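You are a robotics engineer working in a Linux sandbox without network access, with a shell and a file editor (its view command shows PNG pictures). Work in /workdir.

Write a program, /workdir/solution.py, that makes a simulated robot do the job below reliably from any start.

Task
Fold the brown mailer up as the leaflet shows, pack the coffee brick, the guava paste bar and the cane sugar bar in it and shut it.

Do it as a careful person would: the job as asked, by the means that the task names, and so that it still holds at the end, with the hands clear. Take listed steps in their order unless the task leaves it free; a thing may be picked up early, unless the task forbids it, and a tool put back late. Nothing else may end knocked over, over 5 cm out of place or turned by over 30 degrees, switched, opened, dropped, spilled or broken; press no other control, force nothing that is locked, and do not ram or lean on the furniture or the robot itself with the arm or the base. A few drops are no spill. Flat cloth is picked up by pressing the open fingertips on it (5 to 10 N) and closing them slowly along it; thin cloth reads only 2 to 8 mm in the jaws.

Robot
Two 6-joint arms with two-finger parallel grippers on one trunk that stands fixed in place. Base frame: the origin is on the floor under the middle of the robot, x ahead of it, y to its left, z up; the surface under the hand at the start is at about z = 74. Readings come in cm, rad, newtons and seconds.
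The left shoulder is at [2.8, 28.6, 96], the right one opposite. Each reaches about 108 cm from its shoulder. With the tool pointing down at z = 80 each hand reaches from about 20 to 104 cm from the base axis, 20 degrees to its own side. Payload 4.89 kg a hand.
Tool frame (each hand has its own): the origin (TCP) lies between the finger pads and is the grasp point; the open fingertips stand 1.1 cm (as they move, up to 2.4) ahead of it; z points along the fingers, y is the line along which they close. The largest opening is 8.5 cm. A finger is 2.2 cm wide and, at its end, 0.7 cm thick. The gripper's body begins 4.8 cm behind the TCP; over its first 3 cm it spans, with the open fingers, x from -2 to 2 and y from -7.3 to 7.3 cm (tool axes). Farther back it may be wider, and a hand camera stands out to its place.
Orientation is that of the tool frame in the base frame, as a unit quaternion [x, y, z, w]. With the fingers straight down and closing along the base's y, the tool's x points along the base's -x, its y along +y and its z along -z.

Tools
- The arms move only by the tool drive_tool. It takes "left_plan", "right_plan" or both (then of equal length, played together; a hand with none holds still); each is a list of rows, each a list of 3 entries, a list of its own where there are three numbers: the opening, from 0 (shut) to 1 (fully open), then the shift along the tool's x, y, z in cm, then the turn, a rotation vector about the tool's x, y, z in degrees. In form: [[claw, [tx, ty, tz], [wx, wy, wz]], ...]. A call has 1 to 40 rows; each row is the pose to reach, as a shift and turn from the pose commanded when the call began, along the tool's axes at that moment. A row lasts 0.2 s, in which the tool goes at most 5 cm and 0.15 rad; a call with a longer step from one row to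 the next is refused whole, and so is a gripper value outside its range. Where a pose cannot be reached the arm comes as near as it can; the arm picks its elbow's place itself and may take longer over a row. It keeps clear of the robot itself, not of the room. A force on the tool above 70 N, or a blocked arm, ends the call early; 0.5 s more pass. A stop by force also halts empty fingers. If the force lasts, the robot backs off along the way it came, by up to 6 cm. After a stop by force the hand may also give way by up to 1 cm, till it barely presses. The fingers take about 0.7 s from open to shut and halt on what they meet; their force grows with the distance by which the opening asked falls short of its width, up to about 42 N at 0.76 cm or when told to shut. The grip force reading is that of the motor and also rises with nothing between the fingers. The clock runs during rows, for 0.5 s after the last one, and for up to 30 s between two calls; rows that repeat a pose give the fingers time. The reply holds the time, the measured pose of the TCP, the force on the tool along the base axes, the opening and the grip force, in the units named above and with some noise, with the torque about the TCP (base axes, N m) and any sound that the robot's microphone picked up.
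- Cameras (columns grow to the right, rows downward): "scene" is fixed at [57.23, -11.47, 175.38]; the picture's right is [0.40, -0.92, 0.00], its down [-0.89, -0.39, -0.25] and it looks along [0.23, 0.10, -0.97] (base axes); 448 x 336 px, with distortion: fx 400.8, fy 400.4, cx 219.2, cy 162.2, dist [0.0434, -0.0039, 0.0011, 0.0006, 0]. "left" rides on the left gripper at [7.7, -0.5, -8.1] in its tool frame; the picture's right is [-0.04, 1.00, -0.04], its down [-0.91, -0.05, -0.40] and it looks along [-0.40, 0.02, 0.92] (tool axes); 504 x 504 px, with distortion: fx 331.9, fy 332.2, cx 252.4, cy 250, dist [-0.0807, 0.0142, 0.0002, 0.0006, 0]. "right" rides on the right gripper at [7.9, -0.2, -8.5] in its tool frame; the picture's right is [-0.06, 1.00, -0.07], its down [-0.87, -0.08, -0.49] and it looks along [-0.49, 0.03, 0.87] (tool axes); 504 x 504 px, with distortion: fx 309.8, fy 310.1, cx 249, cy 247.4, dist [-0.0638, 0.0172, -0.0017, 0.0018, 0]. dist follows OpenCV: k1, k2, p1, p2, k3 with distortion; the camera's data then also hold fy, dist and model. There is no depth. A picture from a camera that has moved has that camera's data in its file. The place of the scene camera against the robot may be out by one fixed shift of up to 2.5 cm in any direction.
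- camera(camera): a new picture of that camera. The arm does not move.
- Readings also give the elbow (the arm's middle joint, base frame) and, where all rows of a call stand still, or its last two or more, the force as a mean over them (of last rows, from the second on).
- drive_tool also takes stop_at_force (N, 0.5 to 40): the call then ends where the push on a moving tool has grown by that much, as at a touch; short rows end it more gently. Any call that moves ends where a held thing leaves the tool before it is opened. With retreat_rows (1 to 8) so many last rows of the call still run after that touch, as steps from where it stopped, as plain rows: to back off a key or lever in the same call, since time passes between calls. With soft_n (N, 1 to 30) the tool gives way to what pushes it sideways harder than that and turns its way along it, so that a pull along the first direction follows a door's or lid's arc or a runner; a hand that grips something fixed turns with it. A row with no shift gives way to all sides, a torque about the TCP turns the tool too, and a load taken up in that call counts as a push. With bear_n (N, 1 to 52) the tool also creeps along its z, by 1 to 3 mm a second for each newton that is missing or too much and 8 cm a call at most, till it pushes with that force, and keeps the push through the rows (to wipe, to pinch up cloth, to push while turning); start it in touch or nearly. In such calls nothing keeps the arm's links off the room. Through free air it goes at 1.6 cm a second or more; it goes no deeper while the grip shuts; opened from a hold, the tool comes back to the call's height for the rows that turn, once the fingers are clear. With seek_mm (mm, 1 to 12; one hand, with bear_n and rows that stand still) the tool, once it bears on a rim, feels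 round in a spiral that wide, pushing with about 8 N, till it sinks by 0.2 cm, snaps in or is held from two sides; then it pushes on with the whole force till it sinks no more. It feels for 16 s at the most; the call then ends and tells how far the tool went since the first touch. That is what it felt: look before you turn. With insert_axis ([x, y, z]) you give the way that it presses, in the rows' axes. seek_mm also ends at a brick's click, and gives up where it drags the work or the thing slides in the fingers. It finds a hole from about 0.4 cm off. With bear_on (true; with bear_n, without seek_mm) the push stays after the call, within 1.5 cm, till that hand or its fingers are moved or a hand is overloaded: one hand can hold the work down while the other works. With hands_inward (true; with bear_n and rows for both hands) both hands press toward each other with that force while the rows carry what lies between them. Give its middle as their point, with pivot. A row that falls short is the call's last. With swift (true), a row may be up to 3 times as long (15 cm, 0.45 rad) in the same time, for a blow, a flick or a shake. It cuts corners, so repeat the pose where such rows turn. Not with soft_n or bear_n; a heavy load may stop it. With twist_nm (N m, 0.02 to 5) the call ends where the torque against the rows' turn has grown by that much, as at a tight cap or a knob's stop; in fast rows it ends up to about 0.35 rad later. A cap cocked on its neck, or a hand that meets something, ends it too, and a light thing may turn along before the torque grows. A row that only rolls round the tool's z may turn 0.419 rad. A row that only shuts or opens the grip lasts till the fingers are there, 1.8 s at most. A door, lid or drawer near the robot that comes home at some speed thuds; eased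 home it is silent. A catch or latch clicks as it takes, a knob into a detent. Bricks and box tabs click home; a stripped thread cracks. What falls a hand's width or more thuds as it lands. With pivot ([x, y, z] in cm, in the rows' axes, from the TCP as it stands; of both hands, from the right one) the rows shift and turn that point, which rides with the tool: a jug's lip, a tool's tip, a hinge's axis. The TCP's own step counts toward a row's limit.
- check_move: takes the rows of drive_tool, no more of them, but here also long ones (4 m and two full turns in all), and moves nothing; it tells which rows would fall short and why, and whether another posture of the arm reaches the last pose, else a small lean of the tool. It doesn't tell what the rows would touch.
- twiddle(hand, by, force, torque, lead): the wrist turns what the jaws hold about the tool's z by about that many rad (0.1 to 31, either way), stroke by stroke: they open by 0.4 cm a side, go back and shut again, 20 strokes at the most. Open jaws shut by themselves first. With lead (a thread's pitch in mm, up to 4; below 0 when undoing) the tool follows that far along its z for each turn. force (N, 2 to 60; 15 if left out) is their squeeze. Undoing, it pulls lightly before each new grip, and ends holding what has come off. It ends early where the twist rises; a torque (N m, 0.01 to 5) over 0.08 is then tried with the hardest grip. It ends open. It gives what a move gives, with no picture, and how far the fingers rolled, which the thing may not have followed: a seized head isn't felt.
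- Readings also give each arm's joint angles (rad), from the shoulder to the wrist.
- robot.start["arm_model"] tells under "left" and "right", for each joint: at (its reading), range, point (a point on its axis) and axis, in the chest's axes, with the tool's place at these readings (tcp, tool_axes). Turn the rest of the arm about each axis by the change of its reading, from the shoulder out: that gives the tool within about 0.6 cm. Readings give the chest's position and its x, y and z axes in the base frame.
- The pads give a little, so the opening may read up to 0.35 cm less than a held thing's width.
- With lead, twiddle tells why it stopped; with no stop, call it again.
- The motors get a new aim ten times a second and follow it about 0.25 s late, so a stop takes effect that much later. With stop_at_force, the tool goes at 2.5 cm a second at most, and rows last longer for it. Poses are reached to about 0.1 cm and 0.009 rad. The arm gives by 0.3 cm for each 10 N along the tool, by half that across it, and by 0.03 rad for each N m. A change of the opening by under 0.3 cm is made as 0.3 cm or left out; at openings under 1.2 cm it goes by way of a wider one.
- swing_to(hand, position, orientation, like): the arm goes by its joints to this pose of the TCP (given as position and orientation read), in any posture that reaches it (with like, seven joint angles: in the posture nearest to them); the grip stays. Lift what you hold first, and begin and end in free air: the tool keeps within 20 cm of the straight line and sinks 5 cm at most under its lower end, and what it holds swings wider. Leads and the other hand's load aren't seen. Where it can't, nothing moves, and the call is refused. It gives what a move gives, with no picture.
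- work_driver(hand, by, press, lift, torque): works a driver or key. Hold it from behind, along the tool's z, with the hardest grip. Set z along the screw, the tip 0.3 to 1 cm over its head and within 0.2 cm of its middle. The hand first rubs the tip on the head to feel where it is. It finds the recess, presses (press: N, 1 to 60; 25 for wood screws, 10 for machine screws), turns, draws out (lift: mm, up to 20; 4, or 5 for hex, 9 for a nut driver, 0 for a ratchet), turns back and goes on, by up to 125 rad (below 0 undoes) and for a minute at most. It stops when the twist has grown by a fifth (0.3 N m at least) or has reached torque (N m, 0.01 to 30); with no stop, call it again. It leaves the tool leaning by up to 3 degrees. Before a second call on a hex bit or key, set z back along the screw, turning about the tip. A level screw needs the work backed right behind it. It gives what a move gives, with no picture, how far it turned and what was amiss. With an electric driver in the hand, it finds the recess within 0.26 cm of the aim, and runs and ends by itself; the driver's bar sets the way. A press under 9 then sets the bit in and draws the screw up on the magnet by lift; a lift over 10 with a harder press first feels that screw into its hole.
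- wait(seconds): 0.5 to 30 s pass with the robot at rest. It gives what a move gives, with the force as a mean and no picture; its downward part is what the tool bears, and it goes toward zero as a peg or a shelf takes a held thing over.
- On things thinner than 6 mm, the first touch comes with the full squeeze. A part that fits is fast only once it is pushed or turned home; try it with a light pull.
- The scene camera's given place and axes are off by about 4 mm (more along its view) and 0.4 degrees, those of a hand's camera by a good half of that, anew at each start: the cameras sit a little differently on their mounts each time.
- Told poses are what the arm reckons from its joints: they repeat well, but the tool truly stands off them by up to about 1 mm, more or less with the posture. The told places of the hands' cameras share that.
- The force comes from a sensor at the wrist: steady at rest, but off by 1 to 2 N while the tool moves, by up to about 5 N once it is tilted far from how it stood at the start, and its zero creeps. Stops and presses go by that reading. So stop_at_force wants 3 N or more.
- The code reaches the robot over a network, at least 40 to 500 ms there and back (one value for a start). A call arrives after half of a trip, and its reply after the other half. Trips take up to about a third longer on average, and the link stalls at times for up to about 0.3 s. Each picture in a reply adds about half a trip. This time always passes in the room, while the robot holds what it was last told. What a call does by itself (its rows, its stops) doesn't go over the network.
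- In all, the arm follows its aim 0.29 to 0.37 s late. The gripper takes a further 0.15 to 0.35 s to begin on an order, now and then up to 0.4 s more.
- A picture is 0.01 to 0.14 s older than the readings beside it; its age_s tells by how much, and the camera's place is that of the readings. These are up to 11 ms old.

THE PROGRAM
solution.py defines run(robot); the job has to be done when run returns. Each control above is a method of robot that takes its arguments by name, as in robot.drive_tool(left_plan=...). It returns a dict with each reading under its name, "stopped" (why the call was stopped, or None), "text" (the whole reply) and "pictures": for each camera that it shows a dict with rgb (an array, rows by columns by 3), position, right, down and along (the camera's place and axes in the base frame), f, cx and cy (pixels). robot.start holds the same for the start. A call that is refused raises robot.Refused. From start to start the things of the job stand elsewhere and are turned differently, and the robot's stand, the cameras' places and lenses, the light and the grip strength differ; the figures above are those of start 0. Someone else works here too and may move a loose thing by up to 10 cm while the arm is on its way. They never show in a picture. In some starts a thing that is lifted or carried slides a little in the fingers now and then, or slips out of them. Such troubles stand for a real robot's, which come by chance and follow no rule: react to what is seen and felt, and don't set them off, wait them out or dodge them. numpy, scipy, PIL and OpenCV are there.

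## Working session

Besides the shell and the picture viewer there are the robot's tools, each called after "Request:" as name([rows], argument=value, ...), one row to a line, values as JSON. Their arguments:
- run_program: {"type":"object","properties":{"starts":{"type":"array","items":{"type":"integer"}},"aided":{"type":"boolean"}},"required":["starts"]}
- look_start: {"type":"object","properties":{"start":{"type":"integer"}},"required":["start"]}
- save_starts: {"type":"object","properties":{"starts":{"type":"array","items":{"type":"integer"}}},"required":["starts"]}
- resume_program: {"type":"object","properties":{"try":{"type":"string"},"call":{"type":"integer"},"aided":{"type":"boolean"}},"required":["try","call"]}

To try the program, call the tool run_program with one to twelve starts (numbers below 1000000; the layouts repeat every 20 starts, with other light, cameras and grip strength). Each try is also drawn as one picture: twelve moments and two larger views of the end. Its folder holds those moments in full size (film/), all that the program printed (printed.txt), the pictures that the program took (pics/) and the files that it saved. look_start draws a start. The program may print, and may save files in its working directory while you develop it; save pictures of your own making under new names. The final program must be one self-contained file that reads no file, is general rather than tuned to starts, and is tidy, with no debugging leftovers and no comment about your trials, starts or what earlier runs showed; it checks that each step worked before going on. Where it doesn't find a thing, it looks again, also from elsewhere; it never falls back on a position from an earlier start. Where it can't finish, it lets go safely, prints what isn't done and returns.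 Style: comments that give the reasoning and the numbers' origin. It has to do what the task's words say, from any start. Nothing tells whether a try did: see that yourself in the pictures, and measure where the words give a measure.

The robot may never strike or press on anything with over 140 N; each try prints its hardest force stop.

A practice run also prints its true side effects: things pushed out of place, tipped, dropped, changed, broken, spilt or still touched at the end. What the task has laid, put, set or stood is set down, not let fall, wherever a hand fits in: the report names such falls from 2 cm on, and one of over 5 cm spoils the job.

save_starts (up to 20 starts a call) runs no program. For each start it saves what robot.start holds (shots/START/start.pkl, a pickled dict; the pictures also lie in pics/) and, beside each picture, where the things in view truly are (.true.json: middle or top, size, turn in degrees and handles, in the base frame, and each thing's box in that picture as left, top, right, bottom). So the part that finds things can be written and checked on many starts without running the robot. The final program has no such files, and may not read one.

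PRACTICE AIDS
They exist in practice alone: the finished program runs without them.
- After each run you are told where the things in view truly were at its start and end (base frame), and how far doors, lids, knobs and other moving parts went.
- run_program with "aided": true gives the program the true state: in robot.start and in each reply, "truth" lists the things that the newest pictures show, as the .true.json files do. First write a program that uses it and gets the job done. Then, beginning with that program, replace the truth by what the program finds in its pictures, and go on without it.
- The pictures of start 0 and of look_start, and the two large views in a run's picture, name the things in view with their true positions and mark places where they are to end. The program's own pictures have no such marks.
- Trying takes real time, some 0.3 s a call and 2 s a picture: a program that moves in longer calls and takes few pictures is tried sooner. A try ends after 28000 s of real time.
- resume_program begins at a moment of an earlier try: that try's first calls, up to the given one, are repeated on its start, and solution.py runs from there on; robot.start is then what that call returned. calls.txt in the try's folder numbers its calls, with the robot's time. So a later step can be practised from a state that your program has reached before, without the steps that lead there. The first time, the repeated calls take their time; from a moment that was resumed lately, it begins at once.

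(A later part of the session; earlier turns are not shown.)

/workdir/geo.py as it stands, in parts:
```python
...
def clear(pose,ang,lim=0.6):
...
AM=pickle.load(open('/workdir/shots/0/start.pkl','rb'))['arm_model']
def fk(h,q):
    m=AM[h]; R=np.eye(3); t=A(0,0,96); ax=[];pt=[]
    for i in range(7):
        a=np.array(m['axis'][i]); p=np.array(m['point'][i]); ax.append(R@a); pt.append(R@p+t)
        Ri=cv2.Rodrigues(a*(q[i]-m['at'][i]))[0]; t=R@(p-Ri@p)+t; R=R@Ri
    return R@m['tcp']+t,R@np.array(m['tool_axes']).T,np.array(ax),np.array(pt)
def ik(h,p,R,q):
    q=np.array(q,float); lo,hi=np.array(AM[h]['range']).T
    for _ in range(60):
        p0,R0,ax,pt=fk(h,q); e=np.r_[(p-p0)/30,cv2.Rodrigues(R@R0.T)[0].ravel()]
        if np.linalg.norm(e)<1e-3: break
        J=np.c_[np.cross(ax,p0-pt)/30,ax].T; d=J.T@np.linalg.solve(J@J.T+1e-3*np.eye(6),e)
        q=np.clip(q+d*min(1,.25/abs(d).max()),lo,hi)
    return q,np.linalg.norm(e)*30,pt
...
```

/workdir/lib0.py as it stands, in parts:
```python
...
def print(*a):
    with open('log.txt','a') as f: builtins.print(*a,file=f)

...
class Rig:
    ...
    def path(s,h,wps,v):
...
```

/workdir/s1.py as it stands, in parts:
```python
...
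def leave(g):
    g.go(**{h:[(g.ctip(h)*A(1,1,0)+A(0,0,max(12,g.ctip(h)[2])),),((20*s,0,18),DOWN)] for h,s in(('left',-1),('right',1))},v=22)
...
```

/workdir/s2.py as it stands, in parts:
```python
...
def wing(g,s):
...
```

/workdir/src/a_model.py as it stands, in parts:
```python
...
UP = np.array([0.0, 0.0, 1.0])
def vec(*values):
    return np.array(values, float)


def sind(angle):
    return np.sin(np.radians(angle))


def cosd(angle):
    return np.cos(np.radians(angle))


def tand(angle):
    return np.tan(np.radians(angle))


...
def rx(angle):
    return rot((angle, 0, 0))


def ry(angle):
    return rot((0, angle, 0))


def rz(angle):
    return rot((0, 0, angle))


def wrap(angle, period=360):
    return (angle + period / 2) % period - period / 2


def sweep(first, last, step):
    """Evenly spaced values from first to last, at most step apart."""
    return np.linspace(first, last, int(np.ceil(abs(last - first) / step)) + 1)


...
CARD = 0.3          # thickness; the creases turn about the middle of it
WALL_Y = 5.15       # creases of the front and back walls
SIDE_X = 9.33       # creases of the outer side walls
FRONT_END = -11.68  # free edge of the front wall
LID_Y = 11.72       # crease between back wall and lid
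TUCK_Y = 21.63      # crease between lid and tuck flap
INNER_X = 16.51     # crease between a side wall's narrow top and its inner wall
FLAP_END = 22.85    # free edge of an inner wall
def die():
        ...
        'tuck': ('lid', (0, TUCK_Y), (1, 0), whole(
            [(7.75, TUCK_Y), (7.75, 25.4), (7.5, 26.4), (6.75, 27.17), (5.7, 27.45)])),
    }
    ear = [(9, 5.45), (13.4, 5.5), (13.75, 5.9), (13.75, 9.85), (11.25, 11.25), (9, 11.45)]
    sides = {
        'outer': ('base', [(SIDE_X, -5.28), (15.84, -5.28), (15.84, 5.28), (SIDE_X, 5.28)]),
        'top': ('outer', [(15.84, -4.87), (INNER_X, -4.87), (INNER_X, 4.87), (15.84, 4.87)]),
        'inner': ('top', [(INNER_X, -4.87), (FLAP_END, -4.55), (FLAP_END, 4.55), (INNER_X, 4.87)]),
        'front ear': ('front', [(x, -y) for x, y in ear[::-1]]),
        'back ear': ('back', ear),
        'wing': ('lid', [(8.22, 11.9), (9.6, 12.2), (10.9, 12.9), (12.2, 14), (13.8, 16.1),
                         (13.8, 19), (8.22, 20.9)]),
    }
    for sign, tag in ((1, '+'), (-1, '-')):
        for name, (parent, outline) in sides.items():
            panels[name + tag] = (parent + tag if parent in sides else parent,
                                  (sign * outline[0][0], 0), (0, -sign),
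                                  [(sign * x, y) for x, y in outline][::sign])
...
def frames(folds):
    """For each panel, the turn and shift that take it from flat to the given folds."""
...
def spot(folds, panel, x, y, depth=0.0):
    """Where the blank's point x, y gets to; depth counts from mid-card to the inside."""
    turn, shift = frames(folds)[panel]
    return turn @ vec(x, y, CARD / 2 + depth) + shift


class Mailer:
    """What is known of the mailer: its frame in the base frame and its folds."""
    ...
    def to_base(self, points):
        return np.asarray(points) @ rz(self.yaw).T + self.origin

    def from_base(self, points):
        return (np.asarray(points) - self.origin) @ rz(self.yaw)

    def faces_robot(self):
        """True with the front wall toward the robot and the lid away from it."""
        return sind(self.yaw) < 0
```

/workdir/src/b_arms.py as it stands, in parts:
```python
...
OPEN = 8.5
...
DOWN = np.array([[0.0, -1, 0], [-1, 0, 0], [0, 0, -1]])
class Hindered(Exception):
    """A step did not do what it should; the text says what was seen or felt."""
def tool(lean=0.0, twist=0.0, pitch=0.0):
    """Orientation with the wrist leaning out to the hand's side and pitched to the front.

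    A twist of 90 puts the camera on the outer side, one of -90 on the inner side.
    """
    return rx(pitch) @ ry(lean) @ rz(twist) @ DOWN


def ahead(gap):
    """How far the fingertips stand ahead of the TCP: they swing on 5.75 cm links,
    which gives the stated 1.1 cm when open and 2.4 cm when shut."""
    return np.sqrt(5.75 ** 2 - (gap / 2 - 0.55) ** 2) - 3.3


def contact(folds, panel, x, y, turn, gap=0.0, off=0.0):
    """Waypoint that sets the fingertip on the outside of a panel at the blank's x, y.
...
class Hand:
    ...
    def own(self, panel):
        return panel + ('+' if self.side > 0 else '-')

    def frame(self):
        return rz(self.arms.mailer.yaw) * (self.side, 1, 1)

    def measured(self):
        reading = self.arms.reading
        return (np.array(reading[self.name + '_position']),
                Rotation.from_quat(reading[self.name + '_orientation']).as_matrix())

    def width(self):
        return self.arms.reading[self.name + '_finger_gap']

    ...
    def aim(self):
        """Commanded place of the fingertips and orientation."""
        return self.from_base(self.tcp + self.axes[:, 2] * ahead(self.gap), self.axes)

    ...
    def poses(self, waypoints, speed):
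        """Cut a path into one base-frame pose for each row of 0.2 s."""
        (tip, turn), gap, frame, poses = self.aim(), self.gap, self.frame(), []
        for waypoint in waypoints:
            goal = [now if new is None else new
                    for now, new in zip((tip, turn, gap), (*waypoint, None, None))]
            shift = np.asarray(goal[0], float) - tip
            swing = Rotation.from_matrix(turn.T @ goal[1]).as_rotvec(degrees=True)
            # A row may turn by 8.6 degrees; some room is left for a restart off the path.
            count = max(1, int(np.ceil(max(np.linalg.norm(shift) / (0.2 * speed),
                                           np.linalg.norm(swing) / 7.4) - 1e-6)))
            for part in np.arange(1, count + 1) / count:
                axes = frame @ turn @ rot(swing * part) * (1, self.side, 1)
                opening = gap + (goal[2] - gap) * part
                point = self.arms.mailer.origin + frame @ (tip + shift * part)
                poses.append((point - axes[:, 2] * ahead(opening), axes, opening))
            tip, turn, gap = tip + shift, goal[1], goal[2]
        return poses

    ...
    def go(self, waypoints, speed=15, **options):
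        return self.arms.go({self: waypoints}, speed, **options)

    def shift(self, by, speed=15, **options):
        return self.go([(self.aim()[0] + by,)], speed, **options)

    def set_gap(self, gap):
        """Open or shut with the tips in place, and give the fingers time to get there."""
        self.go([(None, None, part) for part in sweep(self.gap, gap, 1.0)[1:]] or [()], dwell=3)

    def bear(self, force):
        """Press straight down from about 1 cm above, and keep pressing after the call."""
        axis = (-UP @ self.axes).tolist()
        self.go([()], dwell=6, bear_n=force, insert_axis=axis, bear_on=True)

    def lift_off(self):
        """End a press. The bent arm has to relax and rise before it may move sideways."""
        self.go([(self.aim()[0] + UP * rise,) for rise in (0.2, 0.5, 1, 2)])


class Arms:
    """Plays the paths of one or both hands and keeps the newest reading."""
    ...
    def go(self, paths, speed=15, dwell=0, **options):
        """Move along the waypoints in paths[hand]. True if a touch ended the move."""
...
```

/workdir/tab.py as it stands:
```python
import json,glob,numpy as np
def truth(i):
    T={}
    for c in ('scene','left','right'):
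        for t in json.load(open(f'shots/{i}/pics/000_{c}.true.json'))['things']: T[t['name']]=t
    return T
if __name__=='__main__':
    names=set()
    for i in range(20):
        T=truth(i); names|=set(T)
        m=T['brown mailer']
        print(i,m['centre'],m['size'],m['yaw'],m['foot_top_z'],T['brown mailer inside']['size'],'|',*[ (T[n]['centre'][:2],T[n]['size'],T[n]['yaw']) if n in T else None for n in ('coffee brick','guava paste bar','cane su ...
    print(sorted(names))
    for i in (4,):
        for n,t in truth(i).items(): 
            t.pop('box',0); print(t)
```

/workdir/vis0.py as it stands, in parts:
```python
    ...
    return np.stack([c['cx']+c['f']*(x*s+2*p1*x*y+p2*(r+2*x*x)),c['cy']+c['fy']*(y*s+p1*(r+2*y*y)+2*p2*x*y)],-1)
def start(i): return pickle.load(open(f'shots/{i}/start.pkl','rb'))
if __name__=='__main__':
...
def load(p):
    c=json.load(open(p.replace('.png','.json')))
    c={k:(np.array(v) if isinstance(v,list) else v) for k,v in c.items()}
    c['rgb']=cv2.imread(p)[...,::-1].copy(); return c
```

```bash
cd /workdir && cat > src/d_job.py <<'E'
# ----------------------------------------------------------------------------- the job

ARM_AXIS = {'left': (6, 42), 'right': (6, -42)}     # from the arm model
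EASY_REACH = 88     # from that axis to the wrist; the elbow is straight at 92.6
WRIST = 25          # from the fingertips back to the wrist
SLANT_TIP_Z = 0.97  # height of the shut tips' middle when they rest on the card at 45 degrees


class Job:
    def __init__(self, robot):
        # Until the mailer is found, the paths use the base frame turned like a mailer.
        self.mailer = Mailer((0, 0, 74), -90)
        self.arms = Arms(robot, self.mailer)
        self.eyes = Eyes(robot, self.arms, self.mailer)
        self.folds = self.mailer.folds
        self.height_felt = False
        self.widths = {}

    # ------------------------------------------------------------ places to wait and look

    def radius(self, hand, point):
        return np.linalg.norm(point[:2] - ARM_AXIS[hand.name])

    def nearer(self, point):
        return min(self.arms.hands, key=lambda hand: self.radius(hand, point))

    def lead(self):
        """The hand that reaches the lid more easily, and the other one."""
        hand = min(self.arms.hands, key=lambda hand: self.radius(
            hand, self.mailer.to_base(vec(20 * hand.side, TUCK_Y, 0))))
        return hand, hand.other

    def perch(self, hand):
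        """Waypoint beside the box, clear of all flaps, from which the camera sees it.

        On the side of a skew mailer that points away it is swung toward the robot.
        """
        away = hand.frame()[0]
        swing = rz(-np.sign(away[1]) * np.degrees(np.arcsin(max(away[0], 0))))
        return swing @ vec(22, 2, 15), swing @ tool(42, 0 if away[1] > 0 else 179), 0

    def rest(self):
        """Let go of the mailer and wait on the perches."""
        for hand in self.arms.hands:
            self.release(hand)
        self.arms.go({hand: [self.perch(hand)] for hand in self.arms.hands}, 22)

    def stand_clear(self):
        """Pull both arms out of the scene camera's view of the table."""
        paths = {}
        for hand in self.arms.hands:
            self.release(hand)
            tip = hand.aim()[0]
            place = vec(38, ARM_AXIS[hand.name][1], self.mailer.origin[2] + 26)
            paths[hand] = [((*tip[:2], max(tip[2], 26)),),
                           (*hand.from_base(place, rz(-90) @ DOWN), OPEN)]
        self.arms.go(paths, 22)

    # ------------------------------------------------------------------ finding the blank

    def find_blank(self):
        self.stand_clear()
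        self.eyes.find_blank()
        # Each hand looks twice, half a turn apart, which tells the error of its
        # camera's mount from the place of the blank.
        hands, views = self.arms.hands, []
        home = 0 if self.mailer.faces_robot() else 180
        for stations in ([((22, 3, 24), tool(0, home)), ((14, 3, 20), tool(10, 90))],
                         [((20, 3, 21), tool(5, home)), ((18, 3, 21), tool(20, -90))]):
            self.arms.go(dict.fromkeys(hands, stations), 22, dwell=1)
            views += [self.eyes.view(hand.name) for hand in hands]
        self.eyes.calibrate(views)
        self.rest()

    def note_height(self, hand, expected):
        """Set the table's height by a fingertip that rests on the flat card."""
        error = hand.tip()[2] - expected
        if abs(error) > 0.7:
            raise Hindered('the holding finger did not come down on flat card')
        if not self.height_felt:
            self.height_felt = True
            self.eyes.set_height(self.mailer.origin[2] + error)

    # ------------------------------------------------------------------------ the holders

    def release(self, hand):
        leave, hand.leave = hand.leave, None
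        if leave:
            leave(hand)

    def hold_base(self, hand, y, slant):
        """Pin the blank on its middle line, where pushes along y cannot turn it."""
        hand.go([((6, y, 12), slant, 0), ((0, y, 4),)], 20)
        hand.go([((0, y, 1.5),)], 8)
        hand.leave = self.leave_press
        hand.bear(38)
        self.note_height(hand, SLANT_TIP_Z)

    def hold_flap(self, hand):
        """Pin a side flap with both fingers, out of the way of the lid and its wings."""
        hand.go([((19, 0, 10), tool(20, 90), 7.65), ((16.6, 0, 3),)], 20)
        hand.go([((16.6, 0, 1),)], 8)
        hand.leave = self.leave_press
        hand.bear(25)   # open fingers curl in from about 22 N each
        self.note_height(hand, 0.32)

    def leave_press(self, hand):
        hand.lift_off()
        tip, turn = hand.aim()
        hand.go([(tip - 12 * turn[:, 2],), self.perch(hand)], 20)

    def hold_front(self, hand, deep):
        """Grip the upright front wall and press the box lightly on the table.

        The deep grip is the firmer one; the shallow one clears a packed box.
        """
        if hand.leave:
            return
        self.release(hand.other)
        self.eyes.look()
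        x, z, lean, gap = (3.5, 3.0, 15, 4.2) if deep else (2.8, 4.4, 8, 2.2)
        top = spot(self.folds, 'front', x, FRONT_END)[1]
        hand.go([((14, -11, 12), tool(lean, 90), gap), ((x + 1, -8, 9),),
                 ((x + lean / 15, top, 8),)], 20)
        hand.go([((x, -WALL_Y, z),)], 8)
        hand.leave = self.leave_front
        self.pinch_card(hand, 'front wall')
        hand.shift(-0.4 * UP)   # about 9 N, through the give of the arm
        self.folds['front'] = 90

    def leave_front(self, hand):
        x = hand.aim()[0][0]
        hand.set_gap(2.2)
        hand.go([((x + 0.5, -WALL_Y, 8.5),), ((x + 1, -9, 9.5),), ((16, -11, 13),),
                 self.perch(hand)], 20)

    def pinch_card(self, hand, what):
        hand.set_gap(0)
        if not CARD / 2 < hand.width() < CARD * 2.5:
            raise Hindered(f'the fingers did not get hold of the {what}')

    # ---------------------------------------------------------------- front and back walls

    def crease_front(self):
        """Lift the front wall off the table by its edge and break its crease.

        No finger gets under flat card. The open fingertips stand on the table, push
        on the edge and carry it up by friction, rolling so that it cannot slip off.
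        """
        worker, holder = self.lead()
        self.eyes.look()
        self.hold_base(holder, 0.5, rz(20 if self.folds['back'] < 45 else 0) @ tool(45, -90))
        y = FRONT_END - 1.6
        worker.go([((10, y - 3, 11), DOWN, 7.2), ((0, y, 5),), ((0, y, 2.5),)], 20)
        worker.go([((0, y, 0.3),)], 8)
        self.nestle(worker)

        def edge(angle):
            roll = min(1.5 * angle, 35)
            point = spot({'front': angle}, 'front', 0, FRONT_END + max(0, angle - 65) / 35, 0.1)
            corner = tool(pitch=roll) @ vec(0.7, 0, 0.4) + rx(roll - 14) @ vec(0, -0.4, 0)
            return point + corner, tool(pitch=roll)

        preload = worker.aim()[0] - edge(0)[0]
        angles = [0.5, 1.5, 3, 5, 7.5, *sweep(10, 100, 5), *sweep(90, 60, 10)]
        worker.go([(point + preload, turn) for point, turn in map(edge, angles)], 8)
        worker.go([((0, -12, 5),), ((3, -12, 10),)])
        self.eyes.look({'front': 52})
        if self.folds['front'] < 35:
            raise Hindered('the front wall did not come up')

    def nestle(self, hand):
        """Feel into the corner: 3 N down on the table and 12 N against the card's edge."""
        zero = hand.force()
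        for _ in range(14):
            force, tip = hand.force() - zero, hand.aim()[0]
            down = force[2]
            push = -force[1] - 0.4 * max(down, 0)   # less the friction on the table
            room = tip[2] + 0.3                     # the table may end before the card does
            if (room < 0.01 or down > 1) and down < 6 and abs(push - 12) < 2.5:
                return
            sink = min(np.clip((3 - down) * 0.03 + 0.1 * (down < 0.7), -0.15, 0.2), room)
            on = np.clip((12 - push) * 0.014 + 0.2 * (push < 1.5), -0.1, 0.4)
            hand.shift(vec(0, on if room < 0.01 or down > 0.7 else 0, -sink))
        raise Hindered('the fingers found no purchase on the front edge')

    def crease_back(self):
        """Break the back wall's crease by pinning that wall and swinging the base up.

        Once the base lies flat again the lid stands off the table, so a finger fits under.
        """
        worker, holder = self.lead()
        holder.lift_off()
        holder.go([((0, 8, 3),), ((0, 8, 1.5),)], 10)
        holder.bear(38)
        self.eyes.look()
        grip = tool(15, 90)
        worker.go([((5, -8, 9), grip, OPEN), ((3.5, -8, 2.8),)], 12)
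        worker.go([((3.5, -WALL_Y - gap / 3, 2.8), grip, gap) for gap in sweep(7.6, 1, 0.9)])
        self.pinch_card(worker, 'front wall')

        def swing(angle):
            crease = vec(3.5, WALL_Y, 0) + rx(-angle) @ vec(0, -2 * WALL_Y, 0)
            return crease + rx(angle / 10) @ UP * 2.8, rx(angle / 10) @ grip

        worker.go([swing(angle) for angle in (*sweep(3, 30, 3), *sweep(35, 65, 5),
                                              *sweep(60, 30, 5))])
        holder.leave = None
        holder.lift_off()
        holder.go([((25, 9, 9),), ((28, 0, 13),)], 22)
        worker.go([swing(angle) for angle in sweep(25, 0, 5)])
        self.folds['front'] = 90
        self.eyes.look({'back': 28})
        self.hold_flap(holder)
        worker.go([((3.5, -WALL_Y - 0.41 * gap, 2.8), grip, gap) for gap in sweep(0.9, OPEN, 1.5)]
                  + [((5, -8.6, 9),), self.perch(worker)])
        self.eyes.look({'back': self.folds['back'], 'front': 52})
        if self.folds['back'] < 14:
            raise Hindered('the lid did not come off the table')

    def lid_push(self, angle, out=0.0):
        """Waypoint behind the tuck flap, reached round its side edge.

        At low angles the finger slants across that edge, so its tip is kept deeper.
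        """
        turn = tool(np.interp(angle, (60, 125), (55, 20)), -90)
        slant = max(0, turn[:, 2] @ rx(angle) @ -UP / abs(turn[0, 2]))
        tip = contact({'back': angle}, 'tuck', 5.5, 23.2, turn, off=1.6 * slant)[0]
        return tip + vec(out, 0, 0), turn, 0

    def reach_under_overhang(self, worker):
        """Get a finger under a flat lid that points at the robot, beyond the table's edge."""
        for _ in range(5):
            self.hold_flap(worker.other)
            tip, turn, _ = self.lid_push(-3, 5.5)
            worker.go([(tip + vec(5, -3, 14), turn, 0), (tip + 5.5 * UP,)], 20)
            if not worker.go([(tip,), self.lid_push(-3)], stop_at_force=6):
                return
            worker.go([(tip + 6 * UP,), (tip + vec(5, -3, 14),)], 10)
            self.rest()
            self.slide_blank(5)
        raise Hindered('there was no room for a finger under the lid')

    def slide_blank(self, distance):
        """Push the flat blank toward its lid, with a fingertip behind each side flap."""
        hands = self.arms.hands
        self.arms.go(dict.fromkeys(hands, [((20, -6.5, 10), tool(10, 90), 0),
                                           ((19, -6.5, 2.5),)]), 20)
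        for hand in hands:
            hand.go([((19, -6.5, -0.5),)], 2, stop_at_force=3)
        self.arms.go({hand: [(hand.aim()[0] + vec(0, distance + 1, 0),)] for hand in hands}, 5)
        self.arms.go({hand: [(hand.aim()[0] + vec(0, -0.5, 1),), (hand.aim()[0] + 10 * UP,)]
                      for hand in hands}, 10)
        self.rest()
        self.mailer.origin = self.mailer.to_base(vec(0, distance, 0))
        self.eyes.look()

    def overbend(self, hand, wall, turn, gap, peak):
        """Press a wall far in. From 138 degrees its ears meet the side flaps and have
        to be bent back, which takes some 35 N; straight down, that shoves nothing."""
        sign = 1 if wall == 'back' else -1

        def at(angle):
            return contact({wall: angle}, wall, 0, sign * (WALL_Y - 4.1 / cosd(angle)), turn, gap)

        hand.go([at(angle) for angle in sweep(138, peak + 4, 4)], 4)
        for _ in range(4):
            short = hand.tip()[2] - at(peak)[0][2]
            if short < 0.1 or hand.force()[2] > 48:
                break
            hand.shift(-0.8 * short * UP, 3)

    def raise_back(self, peak=158):
        worker, holder = self.lead()
        first = self.folds['back']
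        if first < 10:
            self.reach_under_overhang(worker)
        else:
            if not holder.leave:
                self.hold_flap(holder)
            tip, turn, _ = self.lid_push(first - 5)
            tip[2] = max(tip[2], 1.5)
            worker.go([((22, tip[1] - 4, tip[2] + 7), turn, 0), (tip + vec(5, 0, 1.5),)], 20)
            worker.go([(tip,)], 8)

        def on_wall(angle):
            return contact({'back': angle}, 'back', 0, 10.4, turn)

        # The long lever raises the wall; then the finger slides down onto the wall
        # itself, since the lid's crease would break before the ears gave way.
        turn = tool(0, -90, -15)
        slide = [contact({'back': 125, 'lid': 3}, 'lid', 4, 21, turn),
                 contact({'back': 128, 'lid': 3}, 'lid', 0, 12, turn), on_wall(130)]
        worker.go([self.lid_push(angle) for angle in sweep(first + 3, 125, 5)])
        worker.go(slide, 10)
        self.overbend(worker, 'back', turn, 0, peak)
        worker.go([on_wall(150), on_wall(140), *slide[::-1],
                   *map(self.lid_push, sweep(125, 72, 7)), self.lid_push(72, 14),
                   self.perch(worker)])
        self.folds.update({'back ear+': -23, 'back ear-': -23})
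        self.eyes.look({'back': 87})
        if self.folds['back'] < 78:
            raise Hindered('the back wall does not stand')

    def raise_front(self, peak=158):
        worker, holder = self.lead()
        if not holder.leave or holder.gap < 1:
            self.rest()
            self.hold_flap(holder)
            self.eyes.look()

        def at(angle):
            pitch = np.interp(angle, (70, 130), (45, 8))
            return contact({'front': angle}, 'front', 0, -10.4, tool(pitch=pitch), 7.2,
                           off=1.2 * tand(max(0, 90 - pitch - angle)))

        worker.go([((16, -11, 14), DOWN, 7.2), ((3, -15, 8), tool(pitch=35)),
                   ((0, -14.5, 3.5), tool(pitch=45))], 22)
        worker.go([at(angle) for angle in sweep(35, 131, 8)], 12)
        self.overbend(worker, 'front', tool(pitch=8), 7.2, peak)
        worker.go([*map(at, sweep(150, 70, 10)), ((3, -13, 9),), ((16, -11, 14),),
                   self.perch(worker)], 20)
        self.folds.update({'front ear+': -23, 'front ear-': -23})
        self.rest()
        self.eyes.look({'front': 87, 'back': self.folds['back']})
        if self.folds['front'] < 74:
            raise Hindered('the front wall does not stand')

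    def turn_round(self):
        """Carry the mailer by its upright lid and turn its front toward the robot.

        It turns about the middle of its base, just high enough to pass over the gifts,
        and keeps a little to the near side because the leaflet stands behind.
        """
        self.rest()
        hand = self.nearer(self.mailer.origin)
        self.stand_clear()
        self.eyes.look({'back': self.folds['back']})
        angle = 180 if cosd(self.mailer.yaw) < 0 else -180
        swing = angle * hand.side
        turn = tool(0, np.sign(swing) * 90)
        top = spot(self.folds, 'tuck', 0, 24.5)
        grip = spot({'back': 90}, 'tuck', 0, 24.5)
        hand.go([(top + vec(10, 0, 8), turn, OPEN), (top + 6 * UP,)], 22)
        hand.go([(top,), (grip,)], 10)
        self.pinch_card(hand, 'lid')

        def carried(part, height=4.5):
            return (rz(swing * part) @ grip + vec(0, 3 * sind(180 * part), height),
                    rz(swing * part) @ rx(-height) @ turn)

        hand.go([carried(0)], 6)
        for quarter in range(4):
            hand.go([carried(part / 4) for part in sweep(quarter, quarter + 1, 0.13)])
            if hand.width() < CARD / 2:
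                raise Hindered('the mailer slipped from the fingers')
        hand.go([carried(1, 0)], 6)
        hand.set_gap(5)
        hand.shift(7 * UP)
        self.mailer.yaw = wrap(self.mailer.yaw + angle)
        hand.go([((22, 2, 26), DOWN)], 22)
        self.rest()
        self.eyes.look({'back': 88})

    # ------------------------------------------------------------------ ears and side walls

    def fold_ear(self, worker, wall):
        """Sweep an ear far in. The push is low, where it hardly moves the ear's wall."""
        self.hold_front(worker.other, deep=True)
        sign, ear = (1 if wall == 'back' else -1), wall + ' ear'

        def at(angle, aside=(0, 0, 0)):
            # At the back the hand pitches forward to pass under the lid's wing.
            turn = tool(np.interp(angle, (50, 110), (52, 45)), 0,
                        np.interp(angle, (-20, 40), (0, 15)) * (sign > 0))
            tip = contact({'front': 90, 'back': 88, ear + '+': angle}, ear + '+', 12.7,
                          sign * np.interp(angle, (90, 165), (7.2, 6.45)), turn)[0]
            return tip + vec(*aside) * (1, sign, 1), turn, 0

        worker.go([at(-45, (9, 1.5, 7)), at(-45, (3.5, 1.5, 2))], 20)
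        worker.go([at(-45, (0, 1.5, 0)), *map(at, sweep(-40, 165, 10))], 8, dwell=1)
        worker.go([*map(at, sweep(155, 60, 10)), at(60, (6, 0, 4.5)), self.perch(worker)], 20)
        self.eyes.look({worker.own(ear): 85, 'back': self.folds['back']})
        if self.folds[worker.own(ear)] < 65:
            raise Hindered(f'a {ear} did not stay in')

    def set_back(self, worker):
        """Stand the back wall at 87 degrees, where the friction of its crease keeps it.

        Further in, the wing is in the side flap's way; further out, the ear is.
        """
        if 84.5 < self.folds['back'] < 90.5:
            return
        now, goal = (spot({'back': angle}, 'tuck', 5, 24.5) for angle in (self.folds['back'], 87))
        worker.go([(now + vec(14, -3, 5), tool(35, -90), OPEN), (now + vec(3.5, 0, 5),)], 20)
        worker.go([(now,), (goal,)], 12)
        worker.set_gap(0.5)
        worker.set_gap(6)
        worker.go([(goal + vec(3.5, 0, 5),), (goal + vec(15, -3, 5),), self.perch(worker)], 20)
        self.eyes.look({'back': 87})

    def lift_flap(self, worker):
        """Raise the outer wall and bend the rest of the flap in over it.

        The holder tips the box so that a finger gets under the flap. Pushed from
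        there, the creases break from the base outward. That order matters: if the inner
        crease gives before the top one, the tab ends too high to reach its slot.
        """
        holder = worker.other
        tip, turn = holder.aim()
        far = FLAP_END if self.folds[holder.own('outer')] < 20 else SIDE_X
        pivot, tilt = vec(far, 0, 0), np.degrees(5.2 / (FLAP_END + far))

        def tipped(angle):
            return pivot + ry(angle) @ (tip + 0.4 * UP - pivot), ry(angle) @ turn

        def at(outer, bend, twist=-90):
            lean = np.interp(outer, (25, 70), (55, 20))
            inner = min(bend / 2, 10)
            return contact({'outer+': outer, 'top+': bend - inner, 'inner+': inner}, 'inner+',
                           INNER_X + 4.5, -1, tool(lean, twist, 5),
                           off=2 * tand(max(0, 90 - lean - outer - bend)))

        self.arms.go({holder: [tipped(angle) for angle in np.linspace(0, tilt, 5)],
                      worker: [((28, -1, 8), tool(55, -90, 5), 0), ((25.5, -1, 3.6),)]}, 20)
        worker.go([((23, -1, 2.7),), ((20.5, -1, 2),)], 8)
        holder.go([*map(tipped, np.linspace(tilt, 0, 8)), (tip, turn)], 8)
        worker.go([at(outer, 8) for outer in sweep(20, 90, 5)], 10)
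        worker.go([at(90, 10 + 52 * part, -90 + 90 * part) for part in sweep(0, 1, 0.08)], 8)

    def roll_flap(self, worker):
        """Roll the inner wall down with one finger while the other backs the outer wall."""
        def at(bend, spread=1.0):
            top = np.interp(bend, (62, 140, 150, 180), (52, 130, 130, 60))
            point = spot({'outer+': 90, 'top+': top, 'inner+': bend - top}, 'inner+',
                         INNER_X + 4.5, -1, -CARD / 2)
            lean = np.interp(bend, (90, 170), (20, 0))
            gap = spread * min(6, (9.5 - point[0]) / cosd(lean) + max(0, 90 - bend) / 20)
            return point + ry(lean) @ vec(gap / 2, 0, 0), tool(lean, 0, 5), gap

        worker.go([at(62, spread) for spread in sweep(0, 1, 0.12)], 5)
        worker.go([at(bend) for bend in (*sweep(62, 150, 3.5), *sweep(152, 180, 1.5))], 5)
        worker.set_gap(0.25)
        pinched = worker.width()
        worker.set_gap(3.4)
        worker.go([((9, -1.3, 8.5),)], 10)
        if not 0.6 < pinched < 1.3:     # three layers of card
            raise Hindered('the side wall did not close up double')

    def seat_tab(self, worker):
        """Press on the inner side of the double wall's top till the tab clicks home."""
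        worker.set_gap(0)
        worker.go([((8.3, -1, 7.3), tool(pitch=5))], 10)
        zero = worker.force()
        worker.go([((8.3, -1, 5.7),)], 1.5)
        height, push = worker.tip()[2], (worker.force() - zero)[2]
        worker.go([((8.3, -1, 7),), ((9, -1, 9.5),)], 6)
        worker.go([((15, -2, 12),), self.perch(worker)], 20)
        return height, push

    def fold_side(self, worker):
        self.hold_front(worker.other, deep=True)
        self.eyes.look({'back': self.folds['back']})
        self.set_back(worker)
        clicks = self.arms.clicks
        self.lift_flap(worker)
        self.roll_flap(worker)
        self.seat_tab(worker)
        for panel, angle in (('outer', 90), ('top', 95), ('inner', 85),
                             ('front ear', 90), ('back ear', 90)):
            self.folds[worker.own(panel)] = angle
        self.folds['back'] = 89
        self.eyes.look()
        if self.arms.clicks == clicks:
            raise Hindered('the tab did not click into its slot')

    # ---------------------------------------------------------------------------- packing

    def pick(self, name, height):
        """Lift a gift by its long sides, the fingertips at the given height on them."""
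        self.stand_clear()
        gift = self.eyes.find_gift(name)
        hand = self.nearer(gift.centre)

        def grasp():
            outward = gift.centre[:2] - ARM_AXIS[hand.name]
            bearing = np.degrees(np.arctan2(outward[1], outward[0]))
            skew = wrap(gift.yaw - bearing, 180)
            # A far gift is reached by pitching the wrist toward the arm.
            lack = (np.linalg.norm(outward) - EASY_REACH) / WRIST / max(cosd(skew), 0.3)
            pitch = np.clip(np.degrees(lack), 6, 30)
            return (*hand.from_base(vec(*gift.centre[:2], self.mailer.origin[2]),
                                    rz(bearing + skew - 90) @ tool(pitch=pitch)), pitch)

        foot, turn, pitch = grasp()
        hand.go([(foot + 26 * UP, turn), (foot - 11 * turn[:, 2],)], 22, dwell=1)
        gift = self.eyes.check_gift(hand, gift)
        foot, turn, pitch = grasp()
        hand.go([(foot + 3 * UP, turn, min(gift.width + 2.2, OPEN))], 12)
        hand.go([(foot + height * UP,)], stop_at_force=6)
        hand.set_gap(gift.width - 0.6)
        hand.go([(foot + 3 * UP,)], 8)
        if abs(hand.width() - gift.width) > 0.45:
            raise Hindered(f'the fingers did not get hold of the {name}')
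        return hand, pitch

    def pack(self, name, end):
        """Lay a gift on the box's floor, at the end given by its sign or in the middle."""
        height = 0.6 if end else 0.8
        hand, pitch = self.pick(name, height)
        width = self.widths[end] = hand.width()
        end *= hand.side
        slope = ry(-20 * end)
        if end:
            goal = vec(end * (7.0 - width), 0.35, 0.4) + slope @ vec(end * width / 2, 0, height)
        else:
            goal = vec(hand.side * (self.widths[-1] - self.widths[1]) / 2, 0.35, 2.2)
        tip = hand.aim()[0]
        beside = max(tip[0], 23)
        hand.go([((*tip[:2], 4),), ((beside, tip[1], 4),), ((21, -1, 4), tool(pitch=pitch))], 18)
        self.eyes.look()
        hand.go([((19, -2, 9.5),), ((end * 2, 0, 9.5), slope @ tool(pitch=pitch)),
                 (goal + slope @ UP * 2,)], 14)
        hand.go([(goal,)], stop_at_force=5)
        hand.set_gap(width + 0.5)
        hand.go([((end * 2, -0.5, 9),), ((20, -3, 12), DOWN)])
        self.eyes.look()

    # ---------------------------------------------------------------------------- the lid

    def fold_tuck(self, worker):
        """Break the tuck flap's crease by gripping the flap and tipping it forward."""
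        self.hold_front(worker.other, deep=False)
        turn = tool(35, -90)

        def at(angle, back=0.0):
            return (spot({'back': 89.5, 'tuck': angle}, 'tuck', 5, 24)
                    - back * rx(angle) @ turn[:, 2], rx(angle) @ turn)

        worker.go([(at(0, 8)[0] + vec(10, -2, 0), turn, 6), at(0, 6)], 20)
        worker.go([at(0)], 12)
        self.pinch_card(worker, 'tuck flap')
        # Beyond 85 degrees the wrist would come down on the table.
        worker.go([at(angle) for angle in sweep(5, 85, 5)])
        worker.go([at(angle) for angle in sweep(80, 40, 5)])
        worker.set_gap(3.4)
        worker.go([at(40, 7), ((22, -3, 20),), self.perch(worker)], 20)
        self.eyes.look({'tuck': 40})
        if self.folds['tuck'] < 25:
            raise Hindered('the tuck flap did not stay bent')

    def fold_wing(self, worker):
        """Sweep a wing right round onto the lid, so that it stays a little past square."""
        self.hold_front(worker.other, deep=False)

        def at(angle, aside=(0, 0, 0), lid=0):
            part = np.interp(angle, (90, 170), (0, 1))
            turn = rx(15 * part) @ rz(-20 * part) @ tool(62)
            tip = contact({'back': 89.5, 'lid': lid, 'wing+': angle}, 'wing+', 12.3, 16.8, turn)[0]
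            return tip + aside, turn, 0

        worker.go([at(-25, (7, 0, 2))], 20)
        worker.go([*map(at, sweep(-25, 175, 10)), at(175, lid=-4)], 10, dwell=10)
        worker.go([*map(at, sweep(165, 70, 10)), at(70, (10, -2, 2)), self.perch(worker)], 20)
        self.eyes.look({worker.own('wing'): 95})
        if self.folds[worker.own('wing')] < 85:
            raise Hindered('a wing did not stay in')

    def shut_lid(self, worker):
        """Fold the lid down with the tuck flap kept in, then press it home.

        The open jaws straddle the corner between the two: one finger holds the flap
        in at 118 degrees, so that its edge passes inside the front wall, while the
        other drives the lid.
        """
        holder = worker.other
        self.release(holder)
        self.eyes.look()
        holder.go([((16, -1, 11), tool(22, 90), 5.1), ((9.75, -1, 7.7),)], 12)
        holder.leave = self.leave_press
        holder.bear(22)

        def straddle(lid, tuck, gap=None):
            folds = {'back': 89.5, 'lid': lid, 'tuck': tuck}
            pitch = np.interp(lid, (0, 68), (-15, 15))
            across, out = rx(pitch)[:, 1], -frames(folds)['lid'][0][:, 2]
            point = spot(folds, 'tuck', 2, TUCK_Y + np.interp(lid, (20, 60), (4, 3)), -CARD / 2)
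            if gap is None:
                gap = (spot(folds, 'lid', 0, 20, -CARD / 2) - point) @ out / (across @ out)
            return point + across * gap / 2, tool(20, 90, pitch), gap

        tip, turn, gap = straddle(0, 40, 5.5)
        worker.go([((20, 0, 26), turn, gap), (tip + 5 * UP,)], 20)
        worker.go([straddle(0, tuck, 5.9 - tuck / 100) for tuck in sweep(40, 118, 4)], 6)
        worker.go([straddle(lid, np.interp(lid, (54, 66), (118, 110)))
                   for lid in sweep(0, 66, 2)], 6)

        def on_lid(lid, gap):
            point = spot({'back': 89.5, 'lid': lid}, 'lid', 2, LID_Y + 5.2 + (lid - 66) / 8,
                         -CARD / 2)
            return point - rx(15)[:, 1] * gap / 2, None, gap

        # The front wall now holds the flap, so the front finger opens past that wall.
        worker.go([on_lid(66, gap) for gap in sweep(worker.gap, OPEN, 0.5)]
                  + [on_lid(lid, OPEN) for lid in sweep(68, 86, 2)], 6)
        worker.shift(-2 * UP, 2, stop_at_force=8)
        worker.shift(3 * UP, 4)
        worker.go([((10, -4, 14),), self.perch(worker)], 20)
        self.rest()
        self.eyes.look({'lid': 91, 'tuck': 89})
        if self.folds['lid'] < 86:
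            raise Hindered('the lid did not stay shut')

    # ------------------------------------------------------------------------- the order

    def steps(self):
        left, right = self.arms.hands
        yield self.find_blank,
        if self.mailer.faces_robot():
            yield self.crease_front,
            yield self.crease_back,
            yield self.raise_back,
        else:
            yield self.raise_back,
            yield self.turn_round,
            yield self.crease_front,
        yield self.raise_front,
        for hand in (right, left):
            yield self.fold_ear, hand, 'back'
            yield self.fold_ear, hand, 'front'
        yield self.fold_side, left
        yield self.fold_side, right
        yield self.pack, 'coffee brick', -1
        yield self.pack, 'guava paste bar', 1
        yield self.pack, 'cane sugar bar', 0
        yield self.rest,
        yield self.fold_tuck, right
        yield self.fold_wing, right
        yield self.fold_wing, left
        yield self.shut_lid, left


def run(robot):
    job = Job(robot)
    for step, *arguments in job.steps():
        step(*arguments)
E
cat > dry.py <<'E'
"""offline kinematic dry run: python dry.py [layouts] ; env V=1 for card clearance"""
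import sys,os,pickle,numpy as np,cv2
from scipy.spatial.transform import Rotation
from tab import truth
import geo
G={}
exec(''.join(open('src/'+f).read() for f in('a_model.py','b_arms.py','d_job.py')),G)
Q0={h:np.array(geo.AM[h]['at']) for h in geo.HANDS}
def segd(a,b,c,d):
    t=np.linspace(0,1,7)[:,None]; P=a+(b-a)*t; v=d-c; u=np.clip((P-c)@v/(v@v+1e-9),0,1)[:,None]
    return np.linalg.norm(P-c-u*v,axis=1).min()
def caps(h,q,gap):
    p,R,ax,pt=geo.fk(h,q); z=R[:,2]; w=p-24.2*z; u=lambda v:v/np.linalg.norm(v)
    y=R[:,1]*(gap/2+1.2)
    return {'fore':(pt[3],pt[4],4.5),'w1':(pt[4]-2*u(pt[5]-pt[4]),pt[5],4.2),'w2':(pt[5]-2*u(w-pt[5]),w,4.2),'w3':(w-2*z,p-10*z,4.0),
      'cam':(p+R@[7.9,0,-9.5],p+R@[4,0,-12],2.2),'link':(p-4*z-y,p-4*z+y,1.6)}
class Fake:
    class Refused(Exception): pass
    def __init__(s,i,z):
        s.start=pickle.load(open(f'shots/{i}/start.pkl','rb')); s.r=dict(s.start); s.z=z; s.t=0; s.calls=0
        s.q={h:np.array(s.r[h+'_joint angles']) for h in geo.HANDS}; s.g={h:8.5 for h in geo.HANDS}; s.stat={}; s.held=.3
    def note(s,k,v,x=''):
        if v<s.stat.get(k,(1e9,))[0]: s.stat[k]=(v,x,sys._getframe().f_back.f_locals.get('line'))
    def wait(s,seconds): return s.r
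    def drive_tool(s,**kw):
        P={h:kw[h+'_plan'] for h in geo.HANDS if h+'_plan' in kw}; s.calls+=1
        f=sys._getframe()
        while f.f_locals.get('self').__class__.__name__!='Job': f=f.f_back
        line='%s:%d'%(f.f_code.co_name,f.f_lineno-f.f_code.co_firstlineno)
        B={h:(np.array(s.r[h+'_position']),Rotation.from_quat(s.r[h+'_orientation']).as_matrix()) for h in P}; n=len(next(iter(P.values()))); s.t+=n*.2+.9
        for k in range(n):
            for h in P:
                c,t,w=P[h][k]; p=B[h][0]+B[h][1]@t; R=B[h][1]@Rotation.from_rotvec(w,degrees=True).as_matrix()
                s.note('step',5-np.linalg.norm(p-s.r[h+'_position']))
                s.r[h+'_position']=p; s.r[h+'_orientation']=Rotation.from_matrix(R).as_quat(); s.g[h]=c*8.5; s.r[h+'_finger_gap']=max(c*8.5,s.held)
                q,e,pt=geo.ik(h,p,R,s.q[h]); s.note('dq',25-np.degrees(abs(q-s.q[h]).max()),h); s.q[h]=q
                lo,hi=np.array(geo.AM[h]['range']).T; m=np.degrees(np.minimum(q-lo,hi-q)); m[2]=99
                s.note('reach',-e,h); s.note('joint',m.min(),h[0]+str(m.argmin())); s.note('table',min(pt[4,2],pt[5,2])-s.z-6,h)
                if os.environ.get('V'):
                    M=s.job.mailer; F={k.replace('front ','f').replace('back ','b').replace('+','R').replace('-','L'):v for k,v in M.folds.items()}
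                    Rm=geo.rz(-M.yaw)@R; x=geo.clear((M.from_base(p)+Rm[:,2]*geo.ahead(c),Rm,c),F,0.4)
                    if x and (line,h) not in s.seen: s.seen.add((line,h)); print('      ',line,h[0],'%d/%d'%(k+1,n),x[:70])
            C=[caps(h,s.q[h],s.g[h]) for h in geo.HANDS]
            if np.linalg.norm(C[0]['w3'][0]-C[1]['w3'][0])<45:
                for a,A in C[0].items():
                    for b,Bq in C[1].items(): s.note('arms',segd(A[0],A[1],Bq[0],Bq[1])-A[2]-Bq[2],a+'/'+b)
        s.r['text']=''; s.r['stopped']=None; return dict(s.r)
class Gift: pass
class Eyes:
    def __init__(s,robot,arms,mailer): s.m=mailer; s.robot=robot; s.arms=arms
    def find_blank(s): t=T['brown mailer']; s.m.origin=np.array(t['centre'])-[0,0,.15]; s.m.yaw=t['yaw']
    def view(s,n): pass
    def calibrate(s,v): pass
    def look(s,e={}): s.m.folds.update(e); s.arms.clicks+=1
    def find_gift(s,n): g=Gift(); t=T[n]; g.centre=np.array(t['centre']); g.yaw=t['yaw']; g.width=t['size'][1]; s.robot.held=g.width; return g
    def check_gift(s,h,g): return g
G['Eyes']=Eyes; J=G['Job']; J.note_height=lambda *a:None; J.nestle=lambda s,h:h.shift([0,.7,-.3])
exec(open('dry_extra.py').read()) if os.path.exists('dry_extra.py') else 0
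for i in [int(a) for a in sys.argv[1:]] or range(20):
    T=truth(i)
    for j in(i+20,i+40):
        if os.path.exists(f'shots/{j}'): T={**truth(j),**T}
    r=Fake(i,T['brown mailer']['centre'][2]); job=r.job=J(r); print('==',i,T['brown mailer']['centre'][:2],T['brown mailer']['yaw'])
    for st,*a in job.steps():
        if isinstance(st,str): st,*a=a
        r.stat={}; r.held=.3; r.seen=set(); st(*a)
        lim=dict(reach=-.1,joint=10,table=2,arms=2,dq=0,step=0.05)
        bad=['%s %.1f %s %s'%(k,*v) for k,v in r.stat.items() if v[0]<lim[k]]
        if bad or os.environ.get('V'): print('  ',st.__name__,*[getattr(x,'name',x) for x in a],'|',' | '.join(bad))
    print('   t %.0f calls %d'%(r.t,r.calls))
E
time V=1 python dry.py 14
```

```text
== 14 [68.0, 2.1] -95.0
   find_blank | Traceback (most recent call last):
  File "/workdir/dry.py", line 66, in <module>
    r.stat={}; r.held=.3; r.seen=set(); st(*a)
                                        ~~^^^^
  File "<string>", line 490, in crease_front
  File "<string>", line 434, in hold_base
  File "<string>", line 280, in bear
  File "<string>", line 268, in go
  File "<string>", line 301, in go
  File "<string>", line 250, in poses
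IndexError: list index out of range

real	0m7.854s
user	0m7.704s
sys	0m0.111s
```

```bash
cd /workdir && sed -i 's/(\*waypoint, None, None))\]/(*waypoint, None, None, None))]/' src/b_arms.py && export OMP_NUM_THREADS=1 OPENBLAS_NUM_THREADS=1 && time (python dry.py 0 1 2 3 4 5 6 7 8 9 > /tmp/a.txt 2>&1 & python dry.py 10 11 12 13 14 15 16 17 18 19 > /tmp/b.txt 2>&1; wait); cat /tmp/a.txt /tmp/b.txt | cut -c1-200 | head -120
```

```text
== 0 [72.2, 4.4] 93.0
Traceback (most recent call last):
  File "/workdir/dry.py", line 66, in <module>
    r.stat={}; r.held=.3; r.seen=set(); st(*a)
                                        ~~^^^^
  File "<string>", line 805, in fold_side
  File "<string>", line 786, in roll_flap
Hindered: the side wall did not close up double
== 10 [67.2, -2.5] -106.0
Traceback (most recent call last):
  File "/workdir/dry.py", line 66, in <module>
    r.stat={}; r.held=.3; r.seen=set(); st(*a)
                                        ~~^^^^
  File "<string>", line 805, in fold_side
  File "<string>", line 786, in roll_flap
Hindered: the side wall did not close up double
real	0m1.688s
user	0m3.169s
sys	0m0.149s
```

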